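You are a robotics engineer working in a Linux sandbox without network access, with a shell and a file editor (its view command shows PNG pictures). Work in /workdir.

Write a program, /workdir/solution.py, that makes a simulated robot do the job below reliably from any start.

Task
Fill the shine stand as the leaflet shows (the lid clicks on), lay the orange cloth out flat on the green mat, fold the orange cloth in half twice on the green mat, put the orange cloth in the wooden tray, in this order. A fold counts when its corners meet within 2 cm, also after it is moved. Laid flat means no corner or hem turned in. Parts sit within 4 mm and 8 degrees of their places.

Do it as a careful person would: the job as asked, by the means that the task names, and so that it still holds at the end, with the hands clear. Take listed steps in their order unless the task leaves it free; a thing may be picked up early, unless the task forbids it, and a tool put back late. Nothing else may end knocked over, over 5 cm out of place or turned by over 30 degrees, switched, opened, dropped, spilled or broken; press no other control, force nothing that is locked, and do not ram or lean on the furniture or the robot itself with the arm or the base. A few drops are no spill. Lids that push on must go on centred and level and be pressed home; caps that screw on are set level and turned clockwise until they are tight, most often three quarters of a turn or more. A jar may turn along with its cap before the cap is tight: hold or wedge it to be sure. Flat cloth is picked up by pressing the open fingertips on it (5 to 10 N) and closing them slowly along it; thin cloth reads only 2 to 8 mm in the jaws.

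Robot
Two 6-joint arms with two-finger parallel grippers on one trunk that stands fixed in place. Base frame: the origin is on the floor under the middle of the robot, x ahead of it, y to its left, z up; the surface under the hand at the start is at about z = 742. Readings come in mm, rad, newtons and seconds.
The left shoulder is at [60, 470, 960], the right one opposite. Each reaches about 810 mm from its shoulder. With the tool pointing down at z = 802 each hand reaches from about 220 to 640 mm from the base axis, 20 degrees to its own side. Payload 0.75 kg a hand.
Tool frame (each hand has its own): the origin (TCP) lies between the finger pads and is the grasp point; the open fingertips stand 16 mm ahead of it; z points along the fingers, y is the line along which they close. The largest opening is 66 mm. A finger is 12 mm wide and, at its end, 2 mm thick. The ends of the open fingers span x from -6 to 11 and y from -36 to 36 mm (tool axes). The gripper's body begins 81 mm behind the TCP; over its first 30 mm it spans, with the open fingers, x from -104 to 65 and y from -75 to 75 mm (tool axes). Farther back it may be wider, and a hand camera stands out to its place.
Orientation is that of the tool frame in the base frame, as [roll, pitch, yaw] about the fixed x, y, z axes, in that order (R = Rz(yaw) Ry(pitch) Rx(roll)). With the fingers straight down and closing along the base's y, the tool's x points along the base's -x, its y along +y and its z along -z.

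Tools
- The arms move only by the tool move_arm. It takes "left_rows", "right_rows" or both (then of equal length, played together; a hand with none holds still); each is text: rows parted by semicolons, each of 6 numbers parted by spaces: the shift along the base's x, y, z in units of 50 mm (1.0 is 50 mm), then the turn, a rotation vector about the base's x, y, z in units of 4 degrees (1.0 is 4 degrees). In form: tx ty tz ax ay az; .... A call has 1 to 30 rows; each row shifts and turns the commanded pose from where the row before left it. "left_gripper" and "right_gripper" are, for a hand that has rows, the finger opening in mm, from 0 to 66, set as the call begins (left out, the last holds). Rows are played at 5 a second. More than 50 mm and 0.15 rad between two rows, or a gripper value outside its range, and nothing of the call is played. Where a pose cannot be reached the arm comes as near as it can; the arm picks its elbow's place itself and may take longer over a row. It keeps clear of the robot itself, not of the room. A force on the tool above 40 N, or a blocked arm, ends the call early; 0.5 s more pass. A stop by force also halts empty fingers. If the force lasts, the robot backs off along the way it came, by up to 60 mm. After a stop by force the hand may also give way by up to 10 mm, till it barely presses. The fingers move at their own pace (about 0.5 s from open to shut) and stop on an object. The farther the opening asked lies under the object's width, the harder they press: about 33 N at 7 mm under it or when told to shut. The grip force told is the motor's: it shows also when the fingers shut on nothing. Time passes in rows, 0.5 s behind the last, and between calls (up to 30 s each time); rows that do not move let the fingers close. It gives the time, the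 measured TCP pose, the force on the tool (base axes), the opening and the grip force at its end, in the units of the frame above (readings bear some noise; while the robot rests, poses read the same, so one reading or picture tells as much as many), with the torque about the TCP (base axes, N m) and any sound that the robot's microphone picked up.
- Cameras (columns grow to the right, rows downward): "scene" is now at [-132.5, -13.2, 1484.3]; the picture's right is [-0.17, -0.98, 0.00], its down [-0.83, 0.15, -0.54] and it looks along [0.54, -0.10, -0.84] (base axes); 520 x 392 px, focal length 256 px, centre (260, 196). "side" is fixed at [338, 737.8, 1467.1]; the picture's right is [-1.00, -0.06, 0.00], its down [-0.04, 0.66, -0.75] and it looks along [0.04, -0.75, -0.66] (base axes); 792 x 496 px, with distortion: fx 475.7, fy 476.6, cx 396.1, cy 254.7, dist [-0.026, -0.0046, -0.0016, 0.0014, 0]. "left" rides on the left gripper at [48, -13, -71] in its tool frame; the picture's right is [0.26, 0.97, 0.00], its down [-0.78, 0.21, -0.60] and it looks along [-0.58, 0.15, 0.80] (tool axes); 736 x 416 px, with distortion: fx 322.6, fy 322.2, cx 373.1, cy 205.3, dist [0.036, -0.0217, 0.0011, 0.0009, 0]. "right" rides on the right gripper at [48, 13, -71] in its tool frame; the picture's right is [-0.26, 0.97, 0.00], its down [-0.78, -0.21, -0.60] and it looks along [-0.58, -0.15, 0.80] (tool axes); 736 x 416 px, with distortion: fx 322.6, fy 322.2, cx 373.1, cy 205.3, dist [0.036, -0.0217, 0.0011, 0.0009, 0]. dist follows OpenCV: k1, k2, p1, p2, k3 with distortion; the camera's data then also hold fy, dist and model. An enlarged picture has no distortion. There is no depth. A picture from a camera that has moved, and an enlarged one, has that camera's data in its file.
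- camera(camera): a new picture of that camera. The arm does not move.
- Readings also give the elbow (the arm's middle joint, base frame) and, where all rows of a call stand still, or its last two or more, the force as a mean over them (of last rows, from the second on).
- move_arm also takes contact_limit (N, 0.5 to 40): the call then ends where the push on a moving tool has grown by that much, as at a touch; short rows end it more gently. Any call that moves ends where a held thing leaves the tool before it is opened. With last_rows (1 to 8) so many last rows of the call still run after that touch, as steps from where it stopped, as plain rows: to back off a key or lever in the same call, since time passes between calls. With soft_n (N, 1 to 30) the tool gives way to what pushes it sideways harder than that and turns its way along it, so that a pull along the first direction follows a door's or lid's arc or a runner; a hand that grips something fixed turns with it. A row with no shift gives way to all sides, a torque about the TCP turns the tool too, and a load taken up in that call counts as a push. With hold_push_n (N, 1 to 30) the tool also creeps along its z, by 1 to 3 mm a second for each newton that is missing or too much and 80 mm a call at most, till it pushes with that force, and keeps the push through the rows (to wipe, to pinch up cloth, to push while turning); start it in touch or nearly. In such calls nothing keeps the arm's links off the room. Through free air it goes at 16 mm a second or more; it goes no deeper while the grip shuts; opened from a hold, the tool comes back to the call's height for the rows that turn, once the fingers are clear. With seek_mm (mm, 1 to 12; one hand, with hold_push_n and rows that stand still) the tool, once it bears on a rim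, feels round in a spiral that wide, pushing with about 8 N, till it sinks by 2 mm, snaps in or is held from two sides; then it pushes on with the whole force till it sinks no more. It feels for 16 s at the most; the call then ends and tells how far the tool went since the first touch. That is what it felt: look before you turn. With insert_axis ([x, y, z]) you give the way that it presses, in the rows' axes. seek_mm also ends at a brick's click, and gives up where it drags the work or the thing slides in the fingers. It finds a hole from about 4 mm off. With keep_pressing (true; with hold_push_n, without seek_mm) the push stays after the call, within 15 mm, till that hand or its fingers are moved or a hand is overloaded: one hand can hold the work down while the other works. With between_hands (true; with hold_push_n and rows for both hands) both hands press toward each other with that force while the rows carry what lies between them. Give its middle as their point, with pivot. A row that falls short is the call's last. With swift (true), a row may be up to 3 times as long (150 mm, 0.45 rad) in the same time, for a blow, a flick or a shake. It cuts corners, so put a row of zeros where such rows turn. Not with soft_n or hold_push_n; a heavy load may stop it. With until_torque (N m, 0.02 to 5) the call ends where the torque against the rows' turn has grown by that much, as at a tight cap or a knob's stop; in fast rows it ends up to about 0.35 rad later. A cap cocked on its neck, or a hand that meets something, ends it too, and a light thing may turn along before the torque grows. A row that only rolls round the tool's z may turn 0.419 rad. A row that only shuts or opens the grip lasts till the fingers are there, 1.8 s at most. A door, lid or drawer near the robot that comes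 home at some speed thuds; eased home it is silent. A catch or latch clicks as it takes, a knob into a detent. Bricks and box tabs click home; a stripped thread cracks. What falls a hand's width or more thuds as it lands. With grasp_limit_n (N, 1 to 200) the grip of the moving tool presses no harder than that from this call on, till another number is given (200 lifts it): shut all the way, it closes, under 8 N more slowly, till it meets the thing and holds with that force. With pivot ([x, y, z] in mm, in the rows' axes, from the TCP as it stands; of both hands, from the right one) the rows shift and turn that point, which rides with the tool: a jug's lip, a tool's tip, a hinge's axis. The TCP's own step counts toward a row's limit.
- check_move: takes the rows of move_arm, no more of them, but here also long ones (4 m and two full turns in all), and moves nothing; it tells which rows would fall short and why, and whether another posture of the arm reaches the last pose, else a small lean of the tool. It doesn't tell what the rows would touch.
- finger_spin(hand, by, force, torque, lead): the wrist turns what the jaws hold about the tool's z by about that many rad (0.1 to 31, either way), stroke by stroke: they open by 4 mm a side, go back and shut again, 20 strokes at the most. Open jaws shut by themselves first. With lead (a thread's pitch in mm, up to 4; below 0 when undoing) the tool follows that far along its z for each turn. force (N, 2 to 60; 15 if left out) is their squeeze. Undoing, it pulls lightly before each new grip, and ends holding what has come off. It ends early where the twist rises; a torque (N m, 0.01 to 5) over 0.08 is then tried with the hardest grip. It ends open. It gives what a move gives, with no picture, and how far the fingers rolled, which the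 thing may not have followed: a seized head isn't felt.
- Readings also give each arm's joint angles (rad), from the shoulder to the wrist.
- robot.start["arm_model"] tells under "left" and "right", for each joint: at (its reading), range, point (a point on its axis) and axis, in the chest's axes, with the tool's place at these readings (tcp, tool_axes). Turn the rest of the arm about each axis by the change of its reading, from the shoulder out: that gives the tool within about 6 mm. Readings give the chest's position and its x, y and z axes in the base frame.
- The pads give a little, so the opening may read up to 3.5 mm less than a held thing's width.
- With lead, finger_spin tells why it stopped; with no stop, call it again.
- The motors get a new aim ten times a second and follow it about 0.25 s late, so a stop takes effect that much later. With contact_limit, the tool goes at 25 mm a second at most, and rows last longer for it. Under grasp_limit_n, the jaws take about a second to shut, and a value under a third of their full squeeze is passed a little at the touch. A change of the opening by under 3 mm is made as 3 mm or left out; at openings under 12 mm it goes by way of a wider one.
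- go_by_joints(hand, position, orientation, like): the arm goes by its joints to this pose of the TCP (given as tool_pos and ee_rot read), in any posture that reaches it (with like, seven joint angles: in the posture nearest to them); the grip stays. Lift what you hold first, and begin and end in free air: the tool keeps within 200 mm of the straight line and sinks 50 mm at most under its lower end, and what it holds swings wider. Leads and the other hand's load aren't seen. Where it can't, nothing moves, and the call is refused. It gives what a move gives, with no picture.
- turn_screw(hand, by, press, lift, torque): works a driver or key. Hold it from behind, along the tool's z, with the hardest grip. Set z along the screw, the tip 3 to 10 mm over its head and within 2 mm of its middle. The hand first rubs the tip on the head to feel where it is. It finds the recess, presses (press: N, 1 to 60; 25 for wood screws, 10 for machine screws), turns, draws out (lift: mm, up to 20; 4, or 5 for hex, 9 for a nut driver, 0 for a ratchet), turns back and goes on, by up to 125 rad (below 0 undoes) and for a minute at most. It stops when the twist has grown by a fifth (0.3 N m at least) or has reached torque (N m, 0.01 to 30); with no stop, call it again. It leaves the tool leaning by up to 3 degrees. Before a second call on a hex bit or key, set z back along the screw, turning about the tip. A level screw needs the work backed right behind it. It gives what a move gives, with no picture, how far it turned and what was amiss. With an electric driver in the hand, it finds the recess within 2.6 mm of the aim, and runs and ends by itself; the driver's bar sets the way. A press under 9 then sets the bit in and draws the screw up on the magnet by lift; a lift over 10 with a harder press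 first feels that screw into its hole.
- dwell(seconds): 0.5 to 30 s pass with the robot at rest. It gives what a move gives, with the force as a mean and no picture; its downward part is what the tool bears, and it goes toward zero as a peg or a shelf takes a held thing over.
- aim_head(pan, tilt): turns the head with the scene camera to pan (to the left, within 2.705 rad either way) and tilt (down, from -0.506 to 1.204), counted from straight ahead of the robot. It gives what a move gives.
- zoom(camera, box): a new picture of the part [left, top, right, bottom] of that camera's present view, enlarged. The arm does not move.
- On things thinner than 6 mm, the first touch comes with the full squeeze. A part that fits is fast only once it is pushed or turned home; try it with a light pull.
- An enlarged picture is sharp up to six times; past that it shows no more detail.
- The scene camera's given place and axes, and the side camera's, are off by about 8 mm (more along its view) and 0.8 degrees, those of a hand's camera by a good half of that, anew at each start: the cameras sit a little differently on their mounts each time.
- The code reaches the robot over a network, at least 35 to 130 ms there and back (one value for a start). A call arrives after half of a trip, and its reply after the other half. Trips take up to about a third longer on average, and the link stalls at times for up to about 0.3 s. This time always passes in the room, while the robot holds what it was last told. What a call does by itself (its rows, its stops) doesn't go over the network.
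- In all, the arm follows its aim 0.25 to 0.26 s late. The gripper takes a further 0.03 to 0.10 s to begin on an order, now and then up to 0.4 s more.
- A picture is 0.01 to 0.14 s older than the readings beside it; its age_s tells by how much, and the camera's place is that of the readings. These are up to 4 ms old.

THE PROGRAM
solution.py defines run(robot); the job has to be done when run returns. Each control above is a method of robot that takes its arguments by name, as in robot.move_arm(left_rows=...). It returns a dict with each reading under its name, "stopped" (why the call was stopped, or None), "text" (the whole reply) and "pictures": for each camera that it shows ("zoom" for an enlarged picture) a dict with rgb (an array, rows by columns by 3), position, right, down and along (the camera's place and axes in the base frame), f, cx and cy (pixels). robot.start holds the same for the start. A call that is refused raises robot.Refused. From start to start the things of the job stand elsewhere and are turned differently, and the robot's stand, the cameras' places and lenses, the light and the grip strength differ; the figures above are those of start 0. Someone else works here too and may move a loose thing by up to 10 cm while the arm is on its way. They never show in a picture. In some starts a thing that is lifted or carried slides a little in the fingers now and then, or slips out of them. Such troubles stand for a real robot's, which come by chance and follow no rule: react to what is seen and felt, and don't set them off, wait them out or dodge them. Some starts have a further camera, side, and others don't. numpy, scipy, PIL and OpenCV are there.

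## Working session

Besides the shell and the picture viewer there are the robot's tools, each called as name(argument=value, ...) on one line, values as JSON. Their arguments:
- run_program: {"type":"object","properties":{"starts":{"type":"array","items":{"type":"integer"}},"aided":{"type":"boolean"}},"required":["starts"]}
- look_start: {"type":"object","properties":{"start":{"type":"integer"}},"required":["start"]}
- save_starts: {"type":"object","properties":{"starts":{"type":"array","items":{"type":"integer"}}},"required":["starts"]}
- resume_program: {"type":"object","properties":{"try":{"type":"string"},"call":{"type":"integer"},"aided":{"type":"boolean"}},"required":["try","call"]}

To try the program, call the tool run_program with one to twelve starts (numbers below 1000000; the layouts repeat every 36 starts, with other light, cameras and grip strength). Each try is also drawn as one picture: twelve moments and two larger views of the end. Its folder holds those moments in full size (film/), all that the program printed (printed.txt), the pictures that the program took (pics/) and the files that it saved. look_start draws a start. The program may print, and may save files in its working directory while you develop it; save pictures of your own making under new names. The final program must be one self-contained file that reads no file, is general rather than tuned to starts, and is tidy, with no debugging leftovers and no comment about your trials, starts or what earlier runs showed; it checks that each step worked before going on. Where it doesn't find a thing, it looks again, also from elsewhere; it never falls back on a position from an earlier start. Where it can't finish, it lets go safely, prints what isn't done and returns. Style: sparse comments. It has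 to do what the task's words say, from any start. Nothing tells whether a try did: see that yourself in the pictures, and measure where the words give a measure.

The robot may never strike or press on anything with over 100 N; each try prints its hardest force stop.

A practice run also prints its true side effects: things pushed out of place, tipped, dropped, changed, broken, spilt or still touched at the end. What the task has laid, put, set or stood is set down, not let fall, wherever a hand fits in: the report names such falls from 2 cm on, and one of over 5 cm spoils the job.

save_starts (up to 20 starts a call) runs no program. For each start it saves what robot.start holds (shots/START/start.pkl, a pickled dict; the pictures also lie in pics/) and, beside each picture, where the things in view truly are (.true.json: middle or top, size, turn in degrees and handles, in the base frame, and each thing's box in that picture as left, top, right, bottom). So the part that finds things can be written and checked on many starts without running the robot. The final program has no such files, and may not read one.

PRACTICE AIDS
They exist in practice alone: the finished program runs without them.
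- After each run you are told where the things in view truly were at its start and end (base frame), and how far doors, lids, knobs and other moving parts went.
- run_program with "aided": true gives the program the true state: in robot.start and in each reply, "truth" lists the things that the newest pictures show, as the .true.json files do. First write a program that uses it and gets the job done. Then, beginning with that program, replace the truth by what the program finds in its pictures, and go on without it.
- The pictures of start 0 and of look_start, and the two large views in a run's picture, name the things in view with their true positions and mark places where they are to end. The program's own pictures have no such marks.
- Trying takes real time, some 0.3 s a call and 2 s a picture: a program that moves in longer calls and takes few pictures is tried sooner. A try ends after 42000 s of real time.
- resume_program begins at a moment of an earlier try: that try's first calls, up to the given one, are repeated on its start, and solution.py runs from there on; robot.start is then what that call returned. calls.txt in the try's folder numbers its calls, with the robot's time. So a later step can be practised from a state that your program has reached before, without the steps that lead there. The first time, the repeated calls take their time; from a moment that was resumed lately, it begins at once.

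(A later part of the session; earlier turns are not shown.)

```bash
cd /workdir && cat src/core.py
```

```text
import copy
from contextlib import suppress

import cv2
import numpy as np
from scipy import ndimage
from scipy.optimize import least_squares
from scipy.spatial.transform import Rotation

# ---------------------------------------------------------------- geometry (mm, rad)

UP = np.array([0.0, 0.0, 1.0])
TOOL_DOWN = np.diag([-1.0, 1.0, -1.0])
POSE_SCALE = np.array([1, 1, 1, 0.003, 0.003, 0.003])
MAT_Z = 742.0
TABLE_Z = MAT_Z - 2


def rot(vector):
    return cv2.Rodrigues(np.asarray(vector, float))[0]


def rotvec(matrix):
    return Rotation.from_matrix(matrix).as_rotvec()


def rot_y(angle):
    c, s = np.cos(angle), np.sin(angle)
    return np.array([[c, 0, s], [0, 1, 0], [-s, 0, c]])


def rot_z(angle):
    c, s = np.cos(angle), np.sin(angle)
    return np.array([[c, -s, 0], [s, c, 0], [0, 0, 1]])


def norm(vector):
    return np.linalg.norm(vector, axis=-1)


def unit(vector):
    vector = np.asarray(vector, float)
    return vector / (norm(vector)[..., None] + 1e-12)


def wrap(angle, period=2 * np.pi):
    return (angle + period / 2) % period - period / 2


def heading(vector):
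    return np.arctan2(vector[1], vector[0])


def towards(angle):
    return np.array([np.cos(angle), np.sin(angle), 0.0])


def at_height(point, z):
    return np.array([point[0], point[1], z], float)


def meet_level(origin, rays, z):
    return origin + rays * ((z - origin[2]) / np.minimum(rays[..., 2], -0.02))[..., None]


def segment(a, b, count):
    """Points along a line, and its direction at each."""
    a, b = np.array(a, float), np.array(b, float)
    steps = (np.arange(count)[:, None] + 0.5) / count
    return a + steps * (b - a), np.tile(unit(b - a), (count, 1))


def join(curves):
    return [np.concatenate(column) for column in zip(*curves)]


def rectangle(centre, half_x, half_y, count, trim=0.0):
    signs = np.array([[1, 1, 0], [-1, 1, 0], [-1, -1, 0], [1, -1, 0]])
    corners = centre + signs * [half_x, half_y, 0]
    return join(segment(a + trim * unit(b - a), b - trim * unit(b - a), count)
                for a, b in zip(corners, np.roll(corners, -1, 0)))


def circle(centre, radius, count):
    a = np.arange(count) * 2 * np.pi / count
    return (centre + radius * np.c_[np.cos(a), np.sin(a), 0 * a],
            np.c_[-np.sin(a), np.cos(a), 0 * a])


def box_distance(points, half, radius):
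    """Signed distance in the plane from a rectangle that is grown by radius."""
    out = np.abs(points[..., :2]) - half
    return norm(np.maximum(out, 0)) + np.minimum(out.max(-1), 0) - radius


class Pose:
    def __init__(self, position, axes=None):
        self.p = np.array(position, float)
        self.R = np.eye(3) if axes is None else axes

    def __matmul__(self, other):
        return Pose(self.apply(other.p), self.R @ other.R)

    def apply(self, points):
        return np.asarray(points, float) @ self.R.T + self.p

    def local(self, points):
        return (np.asarray(points, float) - self.p) @ self.R

    def inverse(self):
        return Pose(-self.p @ self.R, self.R.T)

    def shifted(self, shift):
        return Pose(self.p + shift, self.R)

    def turned(self, angle):
        return Pose(self.p, self.R @ rot_z(angle))

    def moved(self, twist):
        return Pose(self.p + twist[:3], rot(twist[3:6]) @ self.R)

    def twist_to(self, other):
        return np.r_[other.p - self.p, rotvec(other.R @ self.R.T)]

    @property
    def yaw(self):
        return heading(self.R[:, 1]) - np.pi / 2


class Trouble(Exception):
    """A step that could not be done."""


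# ---------------------------------------------------------------- pictures

class View:
    """A picture with the camera that took it."""

    def __init__(self, picture):
        self.rgb = picture["rgb"]
        u, _, v = np.linalg.svd(np.c_[picture["right"], picture["down"], picture["along"]])
        self.pose = Pose(picture["position"], u @ v)
        self.focal = np.array([picture["f"], picture.get("fy", picture["f"])])
        self.centre = np.array([picture["cx"], picture["cy"]]) - 0.5
        self.dist = np.array(picture.get("dist", np.zeros(5)), float)
        self.size = np.array(self.rgb.shape[1::-1])
        self.hidden = np.zeros(self.rgb.shape[:2], np.uint8)

    def placed(self, pose):
        view = copy.copy(self)
        view.pose = pose
        return view

    def moved(self, twist):
        return self.placed(self.pose.moved(twist))

    def project(self, points):
        local = self.pose.local(points)
        depth = np.maximum(local[..., 2], 1e-3)
        x, y = local[..., 0] / depth, local[..., 1] / depth
        if self.dist.any():
            k1, k2, p1, p2, k3 = self.dist
            r = np.minimum(x * x + y * y, 2.2)
            gain = 1 + r * (k1 + r * (k2 + r * k3))
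            a, b = np.clip(x, -2, 2), np.clip(y, -2, 2)
            x = x * gain + 2 * p1 * a * b + p2 * (r + 2 * a * a)
            y = y * gain + p1 * (r + 2 * b * b) + 2 * p2 * a * b
        return np.stack([x, y], -1) * self.focal + self.centre

    def rays(self, pixels):
        flat = (np.asarray(pixels, float) - self.centre) / self.focal
        if self.dist.any():
            flat = cv2.undistortPoints(flat.reshape(-1, 1, 2), np.eye(3), self.dist).reshape(flat.shape)
        return np.concatenate([flat, np.ones(flat.shape[:-1] + (1,))], -1) @ self.pose.R.T

    def on_level(self, pixels, z):
        return meet_level(self.pose.p, self.rays(pixels), z)

    def inside(self, pixels, margin=0):
        return ((pixels >= margin) & (pixels <= self.size - 1 - margin)).all(-1)

    def scale(self, points):
        """Pixels to the millimetre."""
        return self.focal[0] / np.maximum(self.pose.local(points)[..., 2], 1.0)

    def across(self, points, tangents):
        """Pixels of points on a curve, and the curve's normals in the picture."""
        pixels = self.project(points)
        along = unit(self.project(points + 0.2 * tangents) - pixels)
        return pixels, np.c_[-along[:, 1], along[:, 0]]


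def sample(image, pixels):
    shape = pixels.shape[:-1]
    grid = np.clip(pixels, -9999, 9999).reshape(-1, shape[-1], 2).astype(np.float32)
    values = cv2.remap(image, grid[..., 0], grid[..., 1], cv2.INTER_LINEAR, borderMode=cv2.BORDER_REPLICATE)
    return values.reshape(shape + image.shape[2:])


def blur(image, sigma):
    return cv2.GaussianBlur(image.astype(np.float32), (0, 0), sigma)


def disc(radius):
    return cv2.getStructuringElement(cv2.MORPH_ELLIPSE, (2 * int(radius) + 1,) * 2)


def profiles(image, pixels, normals, offsets, spread=(0,)):
    """The image across a curve at each of its pixels, averaged a little along it."""
    along = np.c_[normals[:, 1], -normals[:, 0]][:, None]
    lines = pixels[:, None] + offsets[:, None] * normals[:, None]
    return np.mean([sample(image, lines + step * along) for step in spread], 0)


def peaks(scores, offsets):
    """Offset and height of the highest peak in each row."""
    best = np.clip(scores.argmax(1), 1, len(offsets) - 2)
    a, b, c = (scores[np.arange(len(scores)), best + k] for k in (-1, 0, 1))
    part = np.clip(0.5 * (a - c) / np.minimum(a - 2 * b + c, -1e-9), -1, 1)
    return offsets[best] + part * (offsets[1] - offsets[0]), np.where((b >= a) & (b >= c), b, 0)


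def greenness(rgb):
    smooth = blur(rgb, 0.7) + 6
    red, green, blue = np.moveaxis(smooth, -1, 0)
    return (green - red - 2 * np.maximum(blue - 1.15 * green, 0)) / (green + red)


def largest_blob(mask):
    count, labels, stats, _ = cv2.connectedComponentsWithStats(mask.astype(np.uint8))
    if count < 2:
        return np.zeros(mask.shape, np.uint8)
    return (labels == 1 + stats[1:, cv2.CC_STAT_AREA].argmax()).astype(np.uint8)


def outline(mask):
    contours = cv2.findContours(mask.astype(np.uint8), cv2.RETR_EXTERNAL, cv2.CHAIN_APPROX_NONE)[0]
    return max(contours, key=cv2.contourArea)[:, 0].astype(float)


def solve(residuals, start, scale, **options):
    """Robust least squares with steps sized by scale."""
    scale = np.asarray(scale, float)

    def jacobian(x):
        here = residuals(x)
        return np.array([(residuals(x + step) - here) / step.sum() for step in np.diag(scale * 0.1)]).T

    options = {"loss": "soft_l1", "max_nfev": 25, "xtol": 1e-4, "ftol": 1e-5, **options}
    return least_squares(residuals, start, jacobian, x_scale=scale, **options)


# ---------------------------------------------------------------- arms

UPPER_ARM, ELBOW_OFFSET, FOREARM, HAND = 305.85, 0.196, 300.0, 200.0
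STIFFNESS = np.array([300e3, 300e3, 220e3, 100e3, 100e3, 30e3])  # N mm / rad
FINGERTIP = np.array([3.0, 0.0, 16.0])
# Calibration: joint zeros, camera shift and turn on its mount, shift of the shoulder.
CALIBRATION_SPREAD = np.array([0.025, 0.01, 0.01, 0.05, 0.04, 0.05, 4, 4, 4, 0.008, 0.008, 0.008, 14, 14, 2.5])


class Arm:
    def __init__(self, side, start):
        self.side = side
        model = start["arm_model"][side]
        self.shoulder = np.round(np.add(model["point"][1], start["chest position"]))
        self.sense = np.sign(model["axis"][0][2])
        self.limits = np.delete(model["range"], 2, 0)
        self.calibration = np.zeros(15)
        # How far each joint's command has to lead it while it turns backward, and forward.
        self.lead = np.array([[-3, -26, -23, -4, -5, -8], [3, -4, 0, 4, 5, 8]]) / 1000
        self.drift = np.zeros(6)
        self.push = np.zeros(3)
        self.read(start)
        self.mount_as_read = self.reading.inverse() @ View(start["pictures"][side]).pose
        self.command = self.reading
        self.aim = self.pose

    def read(self, reply):
        axes = Rotation.from_euler("xyz", reply[self.side + "_ee_rot"]).as_matrix()
        self.reading = Pose(reply[self.side + "_tool_pos"], axes)
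        self.cocked = reply[self.side + "_joint angles"][5] < 0  # the wrist is bent back
        self.joints = self.inverse(self.reading)
        self.opening = reply[self.side + "_opening"]
        self.force = np.array(reply.get(self.side + "_mean force", reply[self.side + "_force"]))

    def chain(self, q):
        """Tool pose, and a point and the direction of each joint's axis."""
        waist = rot_z(self.sense * q[0])
        elbow = self.shoulder + waist @ rot_y(q[1] + ELBOW_OFFSET) @ UP * UPPER_ARM
        forearm = waist @ rot_y(q[1] + q[2]) @ rot_z(self.sense * q[3])
        wrist = elbow + forearm[:, 2] * FOREARM
        axes = forearm @ rot_y(q[4]) @ rot_z(self.sense * q[5])
        points = [self.shoulder, self.shoulder, elbow, wrist, wrist, wrist]
        directions = [self.sense * UP, waist[:, 1], waist[:, 1], self.sense * forearm[:, 2],
                      forearm[:, 1], self.sense * axes[:, 2]]
        return Pose(wrist + axes[:, 2] * HAND, axes), np.array(points), np.array(directions)

    def forward(self, q):
        return self.chain(q)[0]

    def inverse(self, pose):
        wrist = pose.p - pose.R[:, 2] * HAND - self.shoulder
        span = min(norm(wrist), UPPER_ARM + FOREARM - 0.01)
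        lift = np.arccos((span ** 2 + UPPER_ARM ** 2 - FOREARM ** 2) / (2 * span * UPPER_ARM))
        bend = np.arccos((span ** 2 - UPPER_ARM ** 2 - FOREARM ** 2) / (2 * UPPER_ARM * FOREARM))
        q0 = heading(wrist)
        q1 = np.arctan2(norm(wrist[:2]), wrist[2]) - lift - ELBOW_OFFSET
        q2 = bend + ELBOW_OFFSET
        m = (rot_z(q0) @ rot_y(q1 + q2)).T @ pose.R
        q3, q4, q5 = heading(m[:, 2]), np.arccos(np.clip(m[2, 2], -1, 1)), np.arctan2(m[2, 1], -m[2, 0])
        if self.cocked:
            q3, q4, q5 = wrap(q3 + np.pi), -q4, wrap(q5 + np.pi)
        return np.array([self.sense * q0, q1, q2, self.sense * q3, q4, self.sense * q5])

    def true_pose(self, q, calibration):
        return self.forward(q + calibration[:6]).shifted(calibration[12:])

    def mount(self, calibration):
        return self.mount_as_read.moved(calibration[6:12])

    def camera(self, q, calibration):
        return self.true_pose(q, calibration) @ self.mount(calibration)

    @property
    def pose(self):
        return self.true_pose(self.joints, self.calibration)

    def joints_for(self, pose):
        return self.inverse(pose.shifted(-self.calibration[12:])) - self.calibration[:6]

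    def reaches(self, pose, margin=12.0):
        wrist = pose.p - pose.R[:, 2] * HAND - self.calibration[12:]
        return norm(wrist - self.shoulder) < UPPER_ARM + FOREARM - margin

    def overreach(self, wrists, ways):
        """By about how many mm the wrist's places, with the tool along ways, lie beyond easy reach."""
        wrists = wrists - self.shoulder - self.calibration[12:]
        span, out = norm(wrists), unit(wrists * [1, 1, 0])
        lift = np.arccos(np.minimum(span / (UPPER_ARM + FOREARM), 1))
        pitch = np.arccos(wrists[..., 2] / span)
        forearm = out * np.sin(pitch + lift)[..., None] + UP * np.cos(pitch + lift)[..., None]
        bend = np.arccos(np.clip((forearm * ways).sum(-1), -1, 1))
        return np.max([0 * span, span - UPPER_ARM - FOREARM + 17, 200 * (0.2 - bend),
                       150 * (pitch - lift - ELBOW_OFFSET - self.calibration[1] - self.limits[1, 1] + 0.04)], 0)

    def can_take(self, pose):
        q = self.joints_for(pose)
        return (self.reaches(pose) and q[4] > 0.25
                and (q > self.limits[:, 0] + 0.08).all() and (q < self.limits[:, 1] - 0.08).all())

    def outward(self, point):
        return heading(np.asarray(point) - self.shoulder)

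    def tool(self, point, yaw, lean=0.0):
        """The tool at point, turned by yaw, its fingers leaning away from the shoulder."""
        out = self.outward(point)
        return Pose(point, rot_z(out) @ rot_y(-lean) @ rot_z(yaw - out) @ TOOL_DOWN)

    @property
    def home(self):
        return self.tool(self.shoulder + [230, 0, 70], 0.0)

    def eased(self, pose, margin=14.0):
        """The pose, leaning further where the arm would not reach it."""
        lean = rot(0.03 * np.cross(towards(self.outward(pose.p)), UP))
        for _ in range(50):
            if not self.reaches(pose, margin):
                pose = Pose(pose.p, lean @ pose.R)
        return pose

    def unwound(self, pose):
        """The pose, rolled back where the last joint would come to its end."""
        roll = self.joints[5] + wrap(self.joints_for(pose)[5] - self.joints[5])
        excess = roll - np.clip(roll, *(self.limits[5] + [0.07, -0.07]))
        return pose.turned(-self.sense * excess)

    def easy_tool(self, point, yaw, lean=0.0):
        return self.eased(self.tool(point, yaw, lean), 25)

    def straightened(self, pose, bend):
        """The pose, swung about the fingertips till the wrist is bent by just that much."""
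        tip = pose.apply(FINGERTIP)
        line, long = tip - self.shoulder - self.calibration[12:], FOREARM + HAND + FINGERTIP[2]
        steeper = np.arccos((norm(line) ** 2 + long ** 2 - UPPER_ARM ** 2) / (2 * norm(line) * long))
        way = rot((steeper + bend * FOREARM / long) * unit(np.cross(UP, line))) @ unit(line)
        axes = rot(unit(np.cross(pose.R[:, 2], way)) * np.arccos(pose.R[:, 2] @ way)) @ pose.R
        return Pose(tip - axes @ FINGERTIP, axes)

    def give(self, pose):
        """How far each joint yields to a force at the tool."""
        _, points, directions = self.chain(self.joints_for(pose))
        return np.cross(directions, pose.p - points) / STIFFNESS[:, None]

    def straining(self, pose, force):
        """The pose to aim at so as to push with force while held at pose."""
        return self.true_pose(self.joints_for(pose) + self.give(pose) @ force, self.calibration)

    def row(self, pose, push):
        """The next row, allowing for the sag, friction and give of the joints."""
        q, levers = self.joints_for(pose), self.give(pose)
        change = q - self.joints_for(self.aim) + levers @ (push - self.push)
        self.drift = np.clip(self.drift + change / 0.0015, -1, 1)
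        backward, forward = self.lead[0] - [0, 0.02 * (np.sin(q[1]) - 0.2), 0, 0, 0, 0], self.lead[1]
        lead = backward + (forward - backward) * (self.drift + 1) / 2
        twist = self.command.twist_to(self.forward(q + lead + levers @ push))
        twist /= max(1, norm(twist[:3]) / 49.5, norm(twist[3:]) / 0.148)
        self.command, self.aim, self.push = self.command.moved(twist), pose, push
        return " ".join("%.5f" % v for v in np.r_[twist[:3] / 50, np.degrees(twist[3:]) / 4])

    def learn(self):
        """Adapts the leads to what a move in free air fell short by."""
        miss = np.clip(self.joints_for(self.aim) - self.joints, -0.008, 0.008)
        self.lead += 0.45 * miss * np.array([self.drift < -0.7, self.drift > 0.7])

    def aim_anew(self):
        """Lets the next move begin where the tool really is."""
        self.aim, self.drift = self.pose, np.zeros(6)

    def restart(self, command):
        self.aim_anew()
        self.command, self.push = command, np.zeros(3)

    def line(self, start, goal, count):
        """Poses along a straight line; the tool turns the way that the wrist allows."""
        def split(pose):
            swing = np.cross(-UP, pose.R[:, 2])
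            swing = unit(swing) * np.arccos(np.clip(-pose.R[2, 2], -1, 1))
            out = self.outward(pose.p)
            return np.r_[pose.p, swing, out + wrap(Pose(pose.p, rot(-swing) @ pose.R).yaw - out)]

        a, b = split(start), split(goal)
        if abs(wrap(b[6] - a[6])) < 1:
            b[6] = a[6] + wrap(b[6] - a[6])
        count = max(count, int(np.ceil(norm((b - a)[3:]) / 0.125)))
        return [Pose(v[:3], rot(v[3:6]) @ rot_z(v[6]) @ TOOL_DOWN) for v in np.linspace(a, b, count + 1)[1:]]


class Rig:
    """The robot, in a frame in which the mat lies level."""

    def __init__(self, robot):
        self.robot = robot
        self.left, self.right = self.arms = [Arm(side, robot.start) for side in ("left", "right")]
        self.head, self.obstacles = None, []
        self.reply = robot.start
        self.snaps = 0

    def take(self, reply):
        self.reply = reply
        self.snaps += any(line.startswith("heard") and ("snap" in line or "click" in line)
                          for line in reply["text"].splitlines())
        for arm in self.arms:
            arm.read(reply)
        return reply

    def play(self, paths, grip=None, push=None, free=True, **options):
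        """Plays equally long lists of poses; each hand's push (N) goes over to push on the way."""
        count = len(next(iter(paths.values())))
        pushes = {arm: np.linspace(arm.push, np.zeros(3) if push is None else push, count + 1)[1:] for arm in paths}
        for first in range(0, count, 30):
            call = dict(options)
            for arm, poses in paths.items():
                rows = map(arm.row, poses[first:first + 30], pushes[arm][first:first + 30])
                call[arm.side + "_rows"] = ";".join(rows)
                if grip is not None:
                    call[arm.side + "_gripper"] = float(grip[arm] if isinstance(grip, dict) else grip)
            reply = self.take(self.robot.move_arm(**call))
            if reply["stopped"] or "out of reach" in reply["text"]:
                for arm in paths:
                    self.jump(arm, arm.pose.shifted(2 * UP), arm.cocked)
                return False
        if free and push is None:
            for arm in paths:
                arm.learn()
        return True

    def move(self, routes, step=40.0, rows=1, rest=0, **options):
        """Moves each hand through its list of poses in straight lines, step mm a row."""
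        paths = {arm: [arm.aim] for arm in routes}
        for goals in zip(*routes.values()):
            legs = [(arm, paths[arm][-1], goal) for arm, goal in zip(routes, goals)]
            count = max(len(arm.line(a, b, max(rows, int(np.ceil(norm(b.p - a.p) / step))))) for arm, a, b in legs)
            for arm, a, b in legs:
                paths[arm] += arm.line(a, b, count)
        return self.play({arm: path[1:] + path[-1:] * rest for arm, path in paths.items()}, **options)

    def settle(self, goals, tolerance=1.0, tries=4):
        """Corrects the hands in free air until they are at their goals."""
        for _ in range(tries):
            off = [arm for arm, goal in goals.items()
                   if norm(arm.pose.twist_to(goal) * [1, 1, 0.5, 50, 50, 20]) > tolerance]
            if not off:
                break
            for arm in off:
                arm.aim_anew()
            self.move({arm: [goals[arm]] for arm in off}, step=10, rest=1)

    def jump(self, arm, pose, cocked=False):
        """An absolute move, after which the commanded pose is known."""
        arm.cocked = cocked
        q = arm.joints_for(pose) + arm.lead.mean(0)
        command = arm.forward(q)
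        try:
            done = not self.take(self.robot.go_by_joints(
                hand=arm.side, position=command.p.tolist(), like=np.insert(q, 2, 0).tolist(),
                orientation=Rotation.from_matrix(command.R).as_euler("xyz").tolist()))["stopped"]
        except self.robot.Refused:
            done = False
            arm.read(self.reply)
        arm.restart(command if done else arm.reading)
        return done

    def jump_near(self, arm, pose, cocked=False):
        shifts = [0, 0, 0], [0, -30, 40], [30, -60, 80], [-40, 0, 100]
        return any(self.jump(arm, pose.shifted(shift), cocked) for shift in shifts)

    def park(self, *arms):
        for arm in arms or self.arms:
            if arm.cocked or abs(arm.joints[3] + arm.joints[5]) > 2.8:
                self.jump_near(arm, arm.home)
        self.move({arm: [arm.home] for arm in arms or self.arms})

    def head_view(self, point, radius):
        """An enlarged picture from the head that reaches radius mm to each side of point."""
        size = self.head.size
        half = np.minimum(radius * self.head.scale(point) * size / size[0], size / 2)
        centre = np.clip(self.head.project(point), half, size - half)
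        box = [float(v) for v in np.r_[centre - half, centre + half]]
        return View(self.robot.zoom(camera="scene", box=box)["pictures"]["zoom"]).placed(self.head.pose)
```

```bash
cd /workdir && cat src/devlib.py src/main.py src/clear.py dev/full.py; cat src/calib.py
```

```text
import os,pickle,time,sys
from core import *
np.set_printoptions(precision=1,suppress=True,linewidth=190)
class Proxy:
    "records every call, for offline work"
    def __init__(s,robot): s._r=robot; s.start=robot.start; s.Refused=robot.Refused; s.calls=[]; s.truth={t['name']:t for t in robot.start.get('truth',[])}
    def __getattr__(s,n):
        f=getattr(s._r,n)
        def g(**k):
            try: r=f(**k)
            except s.Refused as e: log('REFUSED',len(s.calls),n,e); raise
            s.calls.append((n,k,r))
            if r.get('pictures'): s.truth.update({t['name']:t for t in r.get('truth',[])})
            if r['stopped']: log('STOPPED',len(s.calls),r['stopped'])
            if not r.get('pictures'):
                for l in r['text'].split('\n'):
                    if not l.startswith(('t:','left_','right_','left joints','right joints','chest','head pan','stops so far')) and l.strip() and l!=r['stopped']: log('TEXT',len(s.calls),l[:200])
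            return r
        return g
_f=None
def log(*a,**k):
    global _f
    if _f is None: _f=open('log.txt','w')
    print(*a,file=_f,flush=True,**k)
def save_state(rig,name,**extra):
    r=rig.robot; rig.robot=None
    pickle.dump((rig,extra),open(name+'.pkl','wb')); rig.robot=r; log('state',name,'at call',len(r.calls))
def load_state(robot,path):
    rig,extra=pickle.load(open(path,'rb')); rig.robot=robot; rig.snaps=0; return rig,extra
def cloth_truth(rig,mat,tag=''):
    v=rig.head_view(mat.p-[25,0,0],310); t=rig.robot.truth['orange cloth']; c=np.array(t['own_corners'])
    log(tag,len(rig.robot.calls),'cloth',(c-at_height(mat.p,0)).astype(int).tolist(),t['lies_open'],t['top_z'],'sides',norm(c-np.roll(c,-1,0)))
    return c
def peek(rig,p,r=150):
    if 'side' not in SIDE: return
    v=SIDE['side']; c=v.project(p); h=r*v.scale(p)*np.array([1,.63])
    rig.robot.zoom(camera='side',box=[float(x) for x in np.r_[c-h,c+h]])
SIDE={}
def side_init(rig):
    try: SIDE['side']=View(rig.robot.camera(camera='side')['pictures']['side'])
    except Exception as e: log('no side',e)
S6=[1,1,1,57,57,57]
def st(rig,tag,*arms):
    log(tag,len(rig.robot.calls),*['%s %.1f %.1f %.1f F%d %d %d o%.1f'%(a.side[0],*a.aim.twist_to(a.pose)[:3],*a.force.round(),a.opening) for a in arms or rig.arms])
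def begin(robot):
    from calib import find_mat,calibrate_hands
    robot=Proxy(robot); rig=Rig(robot); path='/workdir/cache/%d.pkl'%start_no()
    if os.path.exists(path):
        old,ex=pickle.load(open(path,'rb')); mat,tm=ex['mat'],ex['true_mat']; rig.head=old.head
        for a,b in zip(rig.arms,old.arms): a.calibration=b.calibration; a.lead=b.lead
        for arm in rig.arms: rig.jump(arm,arm.home)
        rig.take(robot.aim_head(pan=-0.06,tilt=0.88)); rig.take(robot.dwell(seconds=.5))
        from calib import fit_grid
        rig.head=rig.head.placed(fit_grid(rig.head_view(mat.p-[25,0,0],310),mat,(8,4,2))[0].pose)
    else:
        for arm in rig.arms: rig.jump(arm,arm.home)
        mat=find_mat(rig); tm=np.array(robot.truth['green mat']['top'])
        calibrate_hands(rig,mat); rig.park(); save_state(rig,'cal',mat=mat,true_mat=tm)
    from calib import recentre
    mat=recentre(rig,mat); side_init(rig); TM.append(tm)
    return rig,mat
TM=[]
def resume(robot,path):
    rig,ex=load_state(Proxy(robot),'/workdir/runs/'+path+'.pkl'); TM.append(ex['true_mat']); side_init(rig); return rig,ex['mat']
def checkpoint(rig,mat,name): save_state(rig,name,mat=mat,true_mat=TM[0])
def start_no(): return int(os.getcwd().split('start')[-1].split('_')[0])
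def ctruth(rig,tag=''):
    t=rig.robot.truth.get('orange cloth')
    if not t or not TM: return
    c=np.array(t['own_corners'])-TM[0]
    log(tag,len(rig.robot.calls),'TRUE',c.astype(int).tolist(),t['lies_open'],t['top_z'],'sides',norm(c-np.roll(c,-1,0)))
    return c
NAMES={'wax tin':'small wax tin','tin lid':'blue tin lid','bottle':'white lotion bottle','dauber':'dauber','brush':'red shine brush'}
def ptruth(rig,mat,kind,pose):
    t=rig.robot.truth.get(NAMES[kind.name])
    if not t or not TM: return ''
    return 'TRUE %.1f %.1f %.1f t%d'%(*(mat.apply(np.array(t['centre'])-TM[0])-pose.apply([0,0,kind.height/2])),t['tilt'])
KEPT=[]
def keep(name,*a):
    KEPT.append(name); pickle.dump(a,open('k%02d %s.pkl'%(len(KEPT),name),'wb'))

_play=Rig.play
def _checked(self,paths,**k):
    from clear import hand_points,Solid
    from scipy.spatial import cKDTree
    P=hand_points(40); B=Solid(Pose([-120,0,0]),(300,700),0,870); n=len(next(iter(paths.values()))); gap=body=stand=999
    for i in list(range(0,n,2))+[n-1]:
        a,b=[(paths[x][i] if x in paths else x.aim).apply(P) for x in self.arms]
        gap=min(gap,cKDTree(a).query(b[::2],distance_upper_bound=60)[0].min()); body=min(body,B.distance(a).min(),B.distance(b).min())
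        if VS or self.obstacles: stand=min(stand,*[S.distance(np.r_[a,b]).min() for S in VS or self.obstacles])
    for a,ps in paths.items():
        q4=min(abs(a.joints_for(p)[4]) for p in ps); sp=max(norm(p.p-p.R[:,2]*HAND-a.shoulder-a.calibration[12:]) for p in ps)
        if q4<.2 or sp>598: log('TEXT sing',len(self.robot.calls),a.side,'q4 %.2f span %.0f'%(q4,sp),[(f.function,f.lineno) for f in __import__('inspect').stack() if f.function not in('go','carry','move','_checked','settle')][:2])
    if gap<1 or body<0 or stand<20: log('TEXT close',len(self.robot.calls),'gap %.0f body %.0f stand %.0f'%(gap,body,stand))
    return _play(self,paths,**k)
Rig.play=_checked
def spread(c,n):
    if c is None: return ''
    d=c[:,None]-c[None]
    if n==1: d=np.array([c[3]-c[0],c[2]-c[1]])
    return 'xy %.0f 3d %.0f'%(norm(d[...,:2]).max(),norm(d).max())+(' %s'%d.astype(int).tolist() if n==1 else '')
def snap(rig,name,point,radius):
    v=rig.head_view(point,radius); cv2.imwrite('v_%s.png'%name,v.rgb[...,::-1]); return v
def sidesnap(rig,name,p,r):
    if 'side' not in SIDE: return
    v=SIDE['side']; c=v.project(p); h=r*v.scale(p)*np.array([1,.63])
    cv2.imwrite('v_%s.png'%name,rig.robot.zoom(camera='side',box=[float(x) for x in np.r_[c-h,c+h]])['pictures']['zoom']['rgb'][...,::-1])

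def true_corners(f): return f.mat.apply(np.array(f.rig.robot.truth['orange cloth']['own_corners'])-TM[0])
def I(v): return str(np.round(v).astype(int).tolist()).replace(' ','')
def note(f,name,shape,F,pts=()):
    cv2.imwrite('v_%s.png'%name,shape.view.rgb[...,::-1]); c=true_corners(f); keep(name,shape.view,f.mat,F,c)
    log('NOTE',name,'FL,FR,NR,NL',I(F.local(c)),'seen',I(F.local(pts)[:,:2]) if len(pts) else '')

VS=[]
def virtual_stand(mat):
    from things import BOTTLE_POCKET,BUSH,TIN_POCKET,SLOT
    from clear import Solid,post
    S=mat@Pose([25.5,325,0])
    VS[:]=[Solid(S,(65,90),0,758),post(S.apply([*BOTTLE_POCKET,0]),16,818),post(S.apply([*BUSH,0]),13,854),post(S.apply([*TIN_POCKET,0]),27,782),Solid(S@Pose([*SLOT,0]),(17,55),0,780)]
def again(f,step,s):
    from cloth import Mishap
    for k in range(3):
        try: return step(s)
        except Mishap as e:
            log('TROUBLE',step.__name__,e)
            if 'pinch' not in str(e) and 'moved' not in str(e): raise
            f.rig.move({a:[a.aim.shifted(-UP*15*(a.opening<15))] for a in f.rig.arms},step=10)
            f.rig.move({a:[a.aim.shifted(UP*110)] for a in f.rig.arms},grip=40,step=15); f.rig.park(); s=f.see()
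    raise Trouble('gave up')

def away(rig):
    "fewer things in view at the end"
    rig.robot.aim_head(pan=-2.6,tilt=-.4)
    if min(a.opening for a in rig.arms)>15: rig.move({a:[a.tool(a.shoulder+[420,0,330],0,1.5)] for a in rig.arms})
Arm.cocked=False; Rig.obstacles=[]

def report(f,step,s):
    name=dict(spread='flat0',flatten='flat',fold_once='fold1',fold_again='fold2',stow='tray').get(step,step); c=true_corners(f)
    note(f,name,s,f.place if name=='fold2' else f.mat)
    if 'flat' in name: log('RESULT flat',f.rig.robot.truth['orange cloth']['lies_open'],I(norm(c-np.roll(c,-1,0))))
    if name=='fold1': log('RESULT f1',spread(c,1))
    if name=='fold2': log('RESULT f2',spread(c,2),I(f.place.local(c)))
    if name=='pat': log('RESULT pat',spread(c,2))
    if name=='face': log('RESULT face',spread(c,2))
    if name=='tray': log('RESULT stow',spread(c,2),I(f.mat.local(c)))
    else: checkpoint(f.rig,f.mat,name)
from fill import *
from cloth import *

# ---------------------------------------------------------------- the job

def get_ready(rig):
    """Finds the mat and calibrates the cameras and the hands on it."""
    for arm in rig.arms:
        rig.jump(arm, arm.home)
    mat = find_mat(rig)
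    calibrate_hands(rig, mat)
    rig.park()
    return recentre(rig, mat)


def run(robot):
    robot = Proxy(robot)  # DEV
    rig = Rig(robot)
    to_do = ["fill the shine stand", "lay the cloth flat and fold it twice", "put the cloth in the tray"]
    try:
        mat = get_ready(rig)
        TM.append(np.array(robot.truth['green mat']['top'])); side_init(rig)  # DEV
        filling = Filling(rig, mat)
        filling.fill()
        to_do.pop(0)
        rig.obstacles = filling.solids()[1:]
        folding = Folding(rig, mat)
        folding.fold()
        to_do.pop(0)
        folding.put_away()
        print("The job is done.")
        log('DONE')  # DEV
    except (Trouble, robot.Refused) as trouble:
        print("Stopped: %s. Not done: %s." % (trouble, "; ".join(to_do)))
        log('TROUBLE', trouble)  # DEV
        let_go(rig)
from core import *

# ---------------------------------------------------------------- clearance

class Solid:
    """An upright box with rounded upright edges, from the table to top; a cylinder if half is zero."""

    def __init__(self, pose, half, radius, top):
        self.pose, self.half, self.radius, self.top = pose, np.array(half, float), radius, top

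    def covers(self, point):
        return box_distance(self.pose.local(point), self.half, self.radius) < 0

    def distance(self, points):
        side = box_distance(self.pose.local(points), self.half, self.radius)
        above = points[:, 2] - self.top
        return np.where((side > 0) & (above > 0), np.hypot(side, above), np.maximum(side, above))


def post(point, radius, top):
    return Solid(Pose(point), (0, 0), radius, top)


def block(low, high, pitch=14.0):
    axes = [np.linspace(a, b, int(np.ceil(abs(b - a) / pitch)) + 1) for a, b in zip(low, high)]
    return np.stack(np.meshgrid(*axes), -1).reshape(-1, 3)


HAND_BODY = [block((-38, -76, -112), (32, 76, -78)), block((-110, -24, -160), (-38, 24, -81)),
             block((30, -30, -90), (64, 30, -56)), block((-40, -38, -230), (36, 38, -112), 24)]


def hand_pieces(opening):
    """The hand as convex clouds of points in the tool's frame."""
    finger = np.concatenate([block((-5 - 0.32 * back, opening / 2, 16 - back),
                                   (10 + 0.28 * back, opening / 2 + min(2.5 + 0.57 * back, 42), 16 - back), 7)
                             for back in (0, 4, 9, 16, 25, 36, 49, 64, 80)])
    return [finger, finger * [1, -1, 1]] + HAND_BODY


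def hand_points(opening):
    return np.concatenate(hand_pieces(opening))


def hide_arm(view, arm):
    """Marks what the arm covers in a picture from the head."""
    shoulder, elbow, wrist = (block(point - 35, point + 35, 70) + arm.calibration[12:]
                              for point in arm.chain(arm.joints + arm.calibration[:6])[1][1:4])
    links = [np.r_[shoulder, elbow], np.r_[elbow, wrist]]
    for points in links + [arm.pose.apply(piece) for piece in hand_pieces(arm.opening)]:
        cv2.fillConvexPoly(view.hidden, cv2.convexHull(np.int32(np.clip(view.project(points), -9999, 9999))), 1)


def clearance(pose, solids, points):
    points = pose.apply(points)
    return min([solid.distance(points).min() for solid in solids], default=999.0)
import sys; sys.path.insert(0,'/workdir/src')
import main
V={}
def run(robot):
    main.P.update(V.get(main.start_no(),{})); main.run(robot)
from core import *
from devlib import *

# ---------------------------------------------------------------- calibration on the mat

MAT_HALF, GRID_PITCH, GRID_HALF = 220.0, 20.0, 200.0
# Outline of the fully open finger on the tool's +y side: tip, inner edge, outer edge.
FINGER_EDGES = [((7.5, 32.95, 16.28), (0.8, 32.88, 16.19), 6),
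                ((-3.0, 33.32, 12.3), (-23.95, 39.18, -45.4), 14),
                ((13.51, 66.91, -28.37), (10.1, 36.56, 9.4), 14)]


def misfit(view, points, pixels, normals):
    return ((view.project(points) - pixels) * normals).sum(1)


def match_grid(view, mat, reach):
    """Finds the mat's printed lines within reach mm of where the view expects them."""
    lines = np.arange(-GRID_HALF, GRID_HALF + 1, GRID_PITCH)
    a, b = (v.ravel() for v in np.meshgrid(lines, np.r_[lines[:-1] + 6, lines[:-1] + 14]))
    points = mat.apply(np.r_[np.c_[a, b, 0 * a], np.c_[b, a, 0 * a]])
    tangents = np.repeat([mat.R[:, 1], mat.R[:, 0]], len(a), 0)
    pixels, normals = view.across(points, tangents)
    scale = np.abs(misfit(view, points + np.cross(tangents, UP), pixels, normals))
    green = cv2.morphologyEx((greenness(view.rgb) > 0.12).astype(np.uint8), cv2.MORPH_CLOSE, disc(2))
    light = np.log(view.rgb[..., :2].sum(2, dtype=np.float32) + 10)
    ridges = (blur(light, 0.8) - blur(light, 2.2)) * cv2.erode(green, disc(3))
    offsets = np.arange(-30, 30.1, 0.5)
    scores = profiles(ridges, pixels, normals, offsets, (-3, -1.5, 0, 1.5, 3))
    scores[np.abs(offsets) > np.maximum(scale * reach, 1.6)[:, None]] = 0
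    shift, height = peaks(scores, offsets)
    keep = (height > 0.015) & (scale > 0.4) & view.inside(pixels, 4) & (view.pose.local(points)[:, 2] > 20)
    return points[keep], (pixels + shift[:, None] * normals)[keep], normals[keep]


def fit_grid(view, mat, reaches):
    """The view moved to where the grid puts it, and the matches; None where they disagree."""
    for reach in reaches:
        found = match_grid(view, mat, reach)
        if len(found[0]) < 50:
            return None
        fit = solve(lambda x: np.r_[misfit(view.moved(x), *found), 0.02 * x / POSE_SCALE], np.zeros(6),
                    POSE_SCALE, loss="cauchy", f_scale=max(0.4, reach / 3))
        view = view.moved(fit.x)
    close = np.abs(misfit(view, *found)) < 0.8
    return (view, [column[close] for column in found]) if close.mean() > 0.75 else None


def green_square(view):
    mask = largest_blob(cv2.morphologyEx((greenness(view.rgb) > 0.17).astype(np.uint8), cv2.MORPH_CLOSE, disc(2)))
    if not mask.any():
        return None
    centre, size, angle = cv2.minAreaRect(view.on_level(outline(mask), MAT_Z)[:, :2].astype(np.float32))
    if np.abs(np.array(size) / (2 * MAT_HALF) - 1).max() > 0.12:
        return None
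    return Pose(at_height(centre, MAT_Z), rot_z(wrap(np.radians(angle), np.pi / 2)))


def find_mat(rig):
    """Finds the mat and corrects the head camera's pose on it."""
    for pan, tilt in ((-0.06, 0.88), (-0.15, 0.8), (0.1, 0.95), (-0.4, 0.88), (0.4, 0.88)):
        rig.take(rig.robot.aim_head(pan=pan, tilt=tilt))
        rig.take(rig.robot.dwell(seconds=0.5))
        rig.head = View(rig.robot.camera(camera="scene")["pictures"]["scene"])
        rough = green_square(rig.head)
        if rough is None:
            continue
        view = rig.head_view(rough.p - [25, 0, 0], 310)
        mat = green_square(view) or rough
        points, tangents = rectangle(np.zeros(3), MAT_HALF - 0.5, MAT_HALF - 0.5, 40)
        points, tangents = mat.apply(points), tangents @ mat.R.T
        for reach in (20, 5):
            pixels, normals = view.across(points, tangents)
            offsets = np.arange(-reach, reach + 0.1, 0.5)
            slopes = -np.gradient(profiles(greenness(view.rgb), pixels, normals, offsets), axis=1)
            shift, height = peaks(slopes, offsets)
            keep = (height > 0.015) & view.inside(pixels, 3)
            found = points[keep], (pixels + shift[:, None] * normals)[keep], normals[keep]
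            view = view.moved(solve(lambda x: np.r_[misfit(view.moved(x), *found), 0.02 * x / POSE_SCALE],
                                    np.zeros(6), POSE_SCALE, loss="cauchy").x)
        fit = fit_grid(view, mat, (5, 2))
        if fit:
            rig.head = rig.head.placed(fit[0].pose)
            return mat
    raise Trouble("the green mat was not found")


def align_by_colour(arm, shots, fingers, head, mat):
    """A rough calibration, under which the hand sees green where the head camera does."""
    patches = []
    for q, view in shots:
        small = cv2.resize(view.rgb, None, fx=0.125, fy=0.125, interpolation=cv2.INTER_AREA)
        coloured = np.ptp(small, axis=2) > 0.2 * small.max(2) + 6
        rows, columns = np.nonzero(cv2.erode(coloured.astype(np.uint8), np.ones((3, 3))))
        if len(rows):
            pixels = np.c_[columns, rows] * 8 + 3.5
            spots = mat.local(view.placed(arm.camera(q, arm.calibration)).on_level(pixels, MAT_Z))
            near = (np.abs(spots[:, :2]) < MAT_HALF + np.array([40, 110])).all(1)
            patches.append((q, view.rays(pixels)[near] @ view.pose.R, greenness(small)[rows, columns][near]))

    def residuals(x):
        parts = [3 * x / CALIBRATION_SPREAD, misfit(shots[0][1].placed(arm.mount(x)), *fingers) / 2]
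        for q, rays, seen in patches:
            if len(seen) > 50:
                camera = arm.camera(q, x)
                error = sample(reference, head.project(meet_level(camera.p, rays @ camera.R.T, MAT_Z))) - seen
                parts.append((error - np.median(error)) / 0.1)
        return np.concatenate(parts)

    for width in (24, 10, 4):
        reference = blur(greenness(head.rgb), width * head.scale(mat.p))
        arm.calibration = solve(residuals, arm.calibration, CALIBRATION_SPREAD, max_nfev=12).x


def finger_edges(opening):
    points, tangents = join(segment(*edge) for edge in FINGER_EDGES)
    points = points + [0, opening / 2 - 33, 0]
    return np.r_[points, points * [1, -1, 1]], np.r_[tangents, tangents * [-1, 1, -1]]


def finger_mask(view, opening):
    """The part of a hand's picture that its fingers cover; the view is given in the tool's frame."""
    mask = np.zeros(view.rgb.shape[:2], np.uint8)
    for side in (1, -1):
        tip, inner, outer = view.project((np.array([edge[:2] for edge in FINGER_EDGES]) + [0, opening / 2 - 33, 0])
                                         * [1, side, 1])
        tip = tip + 0.2 * (tip - tip[::-1])
        wedge = [outer[1] + 9 * (outer[0] - outer[1]), *tip, inner[0] + 9 * (inner[1] - inner[0])]
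        cv2.fillPoly(mask, [np.int32(wedge)], 1)
    return cv2.dilate(mask, disc(5))


def hand_view(rig, arm):
    view = View(rig.robot.camera(camera=arm.side)["pictures"][arm.side]).placed(arm.mount(arm.calibration))
    view.hidden = finger_mask(view, arm.opening)
    return view.placed(arm.camera(arm.joints, arm.calibration))


def look_from_hand(rig, arm, point, turn=0.0, distance=190.0):
    """A picture from the empty hand with point in the clear space beyond the fingertips."""
    yaw = arm.outward(point) + turn
    pose = arm.easy_tool(point + distance * UP, yaw)
    for _ in range(4):
        camera = pose @ arm.mount(arm.calibration)
        pose = arm.easy_tool(pose.p + point - camera.apply(distance * unit([0, -0.25, 1])), yaw)
        pose = arm.easy_tool(at_height(pose.p, max(pose.p[2], TABLE_Z + 145)), yaw)
    rig.move({arm: [pose]}, grip=66, rest=3)
    return hand_view(rig, arm)


def fit_fingers(arm, views):
    """Places the camera on its mount by the outline of the fingers, which are dark in all views."""
    brightness = blur(np.percentile([view.rgb.max(2) for view in views], 70, axis=0), 0.7)
    dark, light = np.percentile(brightness, [20, 70])
    points, tangents = finger_edges(arm.opening)
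    for reach, ceiling in ((45, 0.4), (12, 0.6), (3, 2)):
        pixels, normals = views[0].placed(arm.mount(arm.calibration)).across(points, tangents)
        offsets = np.arange(-reach, reach + 0.1, 0.5)
        levels = np.minimum((profiles(brightness, pixels, normals, offsets) - dark) / (light - dark), ceiling)
        shift, height = peaks(np.gradient(levels, axis=1), offsets)
        keep = (height > 0.025) & views[0].inside(pixels, 3)
        found = points[keep], (pixels + shift[:, None] * normals)[keep], normals[keep]
        arm.calibration = solve(lambda x: np.r_[misfit(views[0].placed(arm.mount(x)), *found), x / CALIBRATION_SPREAD],
                                arm.calibration, CALIBRATION_SPREAD / 10).x
    return found


def fit_arm(arm, shots, head, mat):
    """Fits the arm's calibration to its (joints, view) shots; tells whether they bear it out."""
    lens = shots[0][1]

    def errors(x):
        return [misfit(lens.placed(arm.camera(q, x)), *found) for q, found in grids]

    def residuals(x):
        return np.concatenate([error * 8 / np.sqrt(len(error)) for error in errors(x)]
                              + [x / CALIBRATION_SPREAD * 0.5, misfit(lens.placed(arm.mount(x)), *fingers)])

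    arm.calibration = np.zeros(15)
    fingers = fit_fingers(arm, [view for _, view in shots])
    align_by_colour(arm, shots, fingers, head, mat)
    for reaches in ((9, 5, 2, 1), (3, 1)):
        fits = [(q, fit_grid(view.placed(arm.camera(q, arm.calibration)), mat, reaches)) for q, view in shots]
        grids = [(q, fit[1]) for q, fit in fits if fit]
        start = arm.calibration
        while len(grids) >= 3:
            arm.calibration = solve(residuals, start, CALIBRATION_SPREAD / 10).x
            misfits = [np.median(np.abs(error)) for error in errors(arm.calibration)]
            if max(misfits) < 0.9:
                break
            del grids[np.argmax(misfits)]
    log(arm.side, len(shots), len(grids), np.round([np.median(np.abs(e)) for e in errors(arm.calibration)], 2).tolist(), (arm.calibration / CALIBRATION_SPREAD).round(1).tolist(), len(fingers[0]), np.median(np.abs(misfit(lens.placed(arm.mount(arm.calibration)), *fingers))).round(2))  # DEV
    return len(grids) >= 5 and len(fingers[0]) > 45 and np.abs(arm.calibration / CALIBRATION_SPREAD).max() < 5


def calibrate_hands(rig, mat):
    """Learns where each hand and its camera truly are from pictures of the mat's grid."""
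    # Place from the mat's middle, turn and lean in degrees.
    stations = {rig.left: [(-150, 240, 170, -50, 0), (-60, 230, 150, -95, 10), (50, 260, 160, -140, 10),
                           (20, 330, 190, -90, 0), (-190, 330, 180, -70, 15), (-200, 170, 150, 0, -5),
                           (-170, 150, 150, -50, 25), (-100, 200, 190, -70, 5), (-20, 240, 170, -110, 15),
                           (-180, 220, 170, -30, 10), (-40, 200, 140, -150, 10), (-120, 260, 150, -80, -10)],
                rig.right: [(-150, -160, 170, 30, 0), (-20, -190, 130, 90, 0), (100, -160, 140, 130, 20),
                            (-110, -60, 150, 70, 25), (-200, -20, 150, -20, 0), (-200, -170, 130, -10, 15),
                            (-170, -220, 110, 50, -5), (-100, -220, 190, 60, 5), (20, -210, 170, 100, 15),
                            (-180, -140, 170, 20, 10), (-40, -200, 140, 150, 10), (-120, -260, 150, 80, -10)]}
    shots = {arm: [] for arm in rig.arms}
    pending = list(rig.arms)
    for index in range(len(stations[rig.left])):
        rig.move({arm: [arm.easy_tool(mat.p + stations[arm][index][:3], *np.radians(stations[arm][index][3:]))]
                  for arm in pending}, grip=66, rest=3)
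        for arm in pending:
            shots[arm].append((arm.joints, hand_view(rig, arm)))
        if index in (6, 9, 11):
            pending = [arm for arm in pending if not fit_arm(arm, shots[arm], rig.head, mat)]
        if not pending:
            return
    raise Trouble("the %s hand could not be calibrated" % pending[0].side)


def recentre(rig, mat):
    """Shifts the frame, which came from the head camera, so that the shoulders are in their places."""
    shift = -at_height(np.mean([arm.calibration[12:] for arm in rig.arms], 0), 0)
    rig.head = rig.head.placed(rig.head.pose.shifted(shift))
    for arm in rig.arms:
        arm.calibration[12:] += shift
        arm.aim = arm.aim.shifted(shift)
    return mat.shifted(shift)
```

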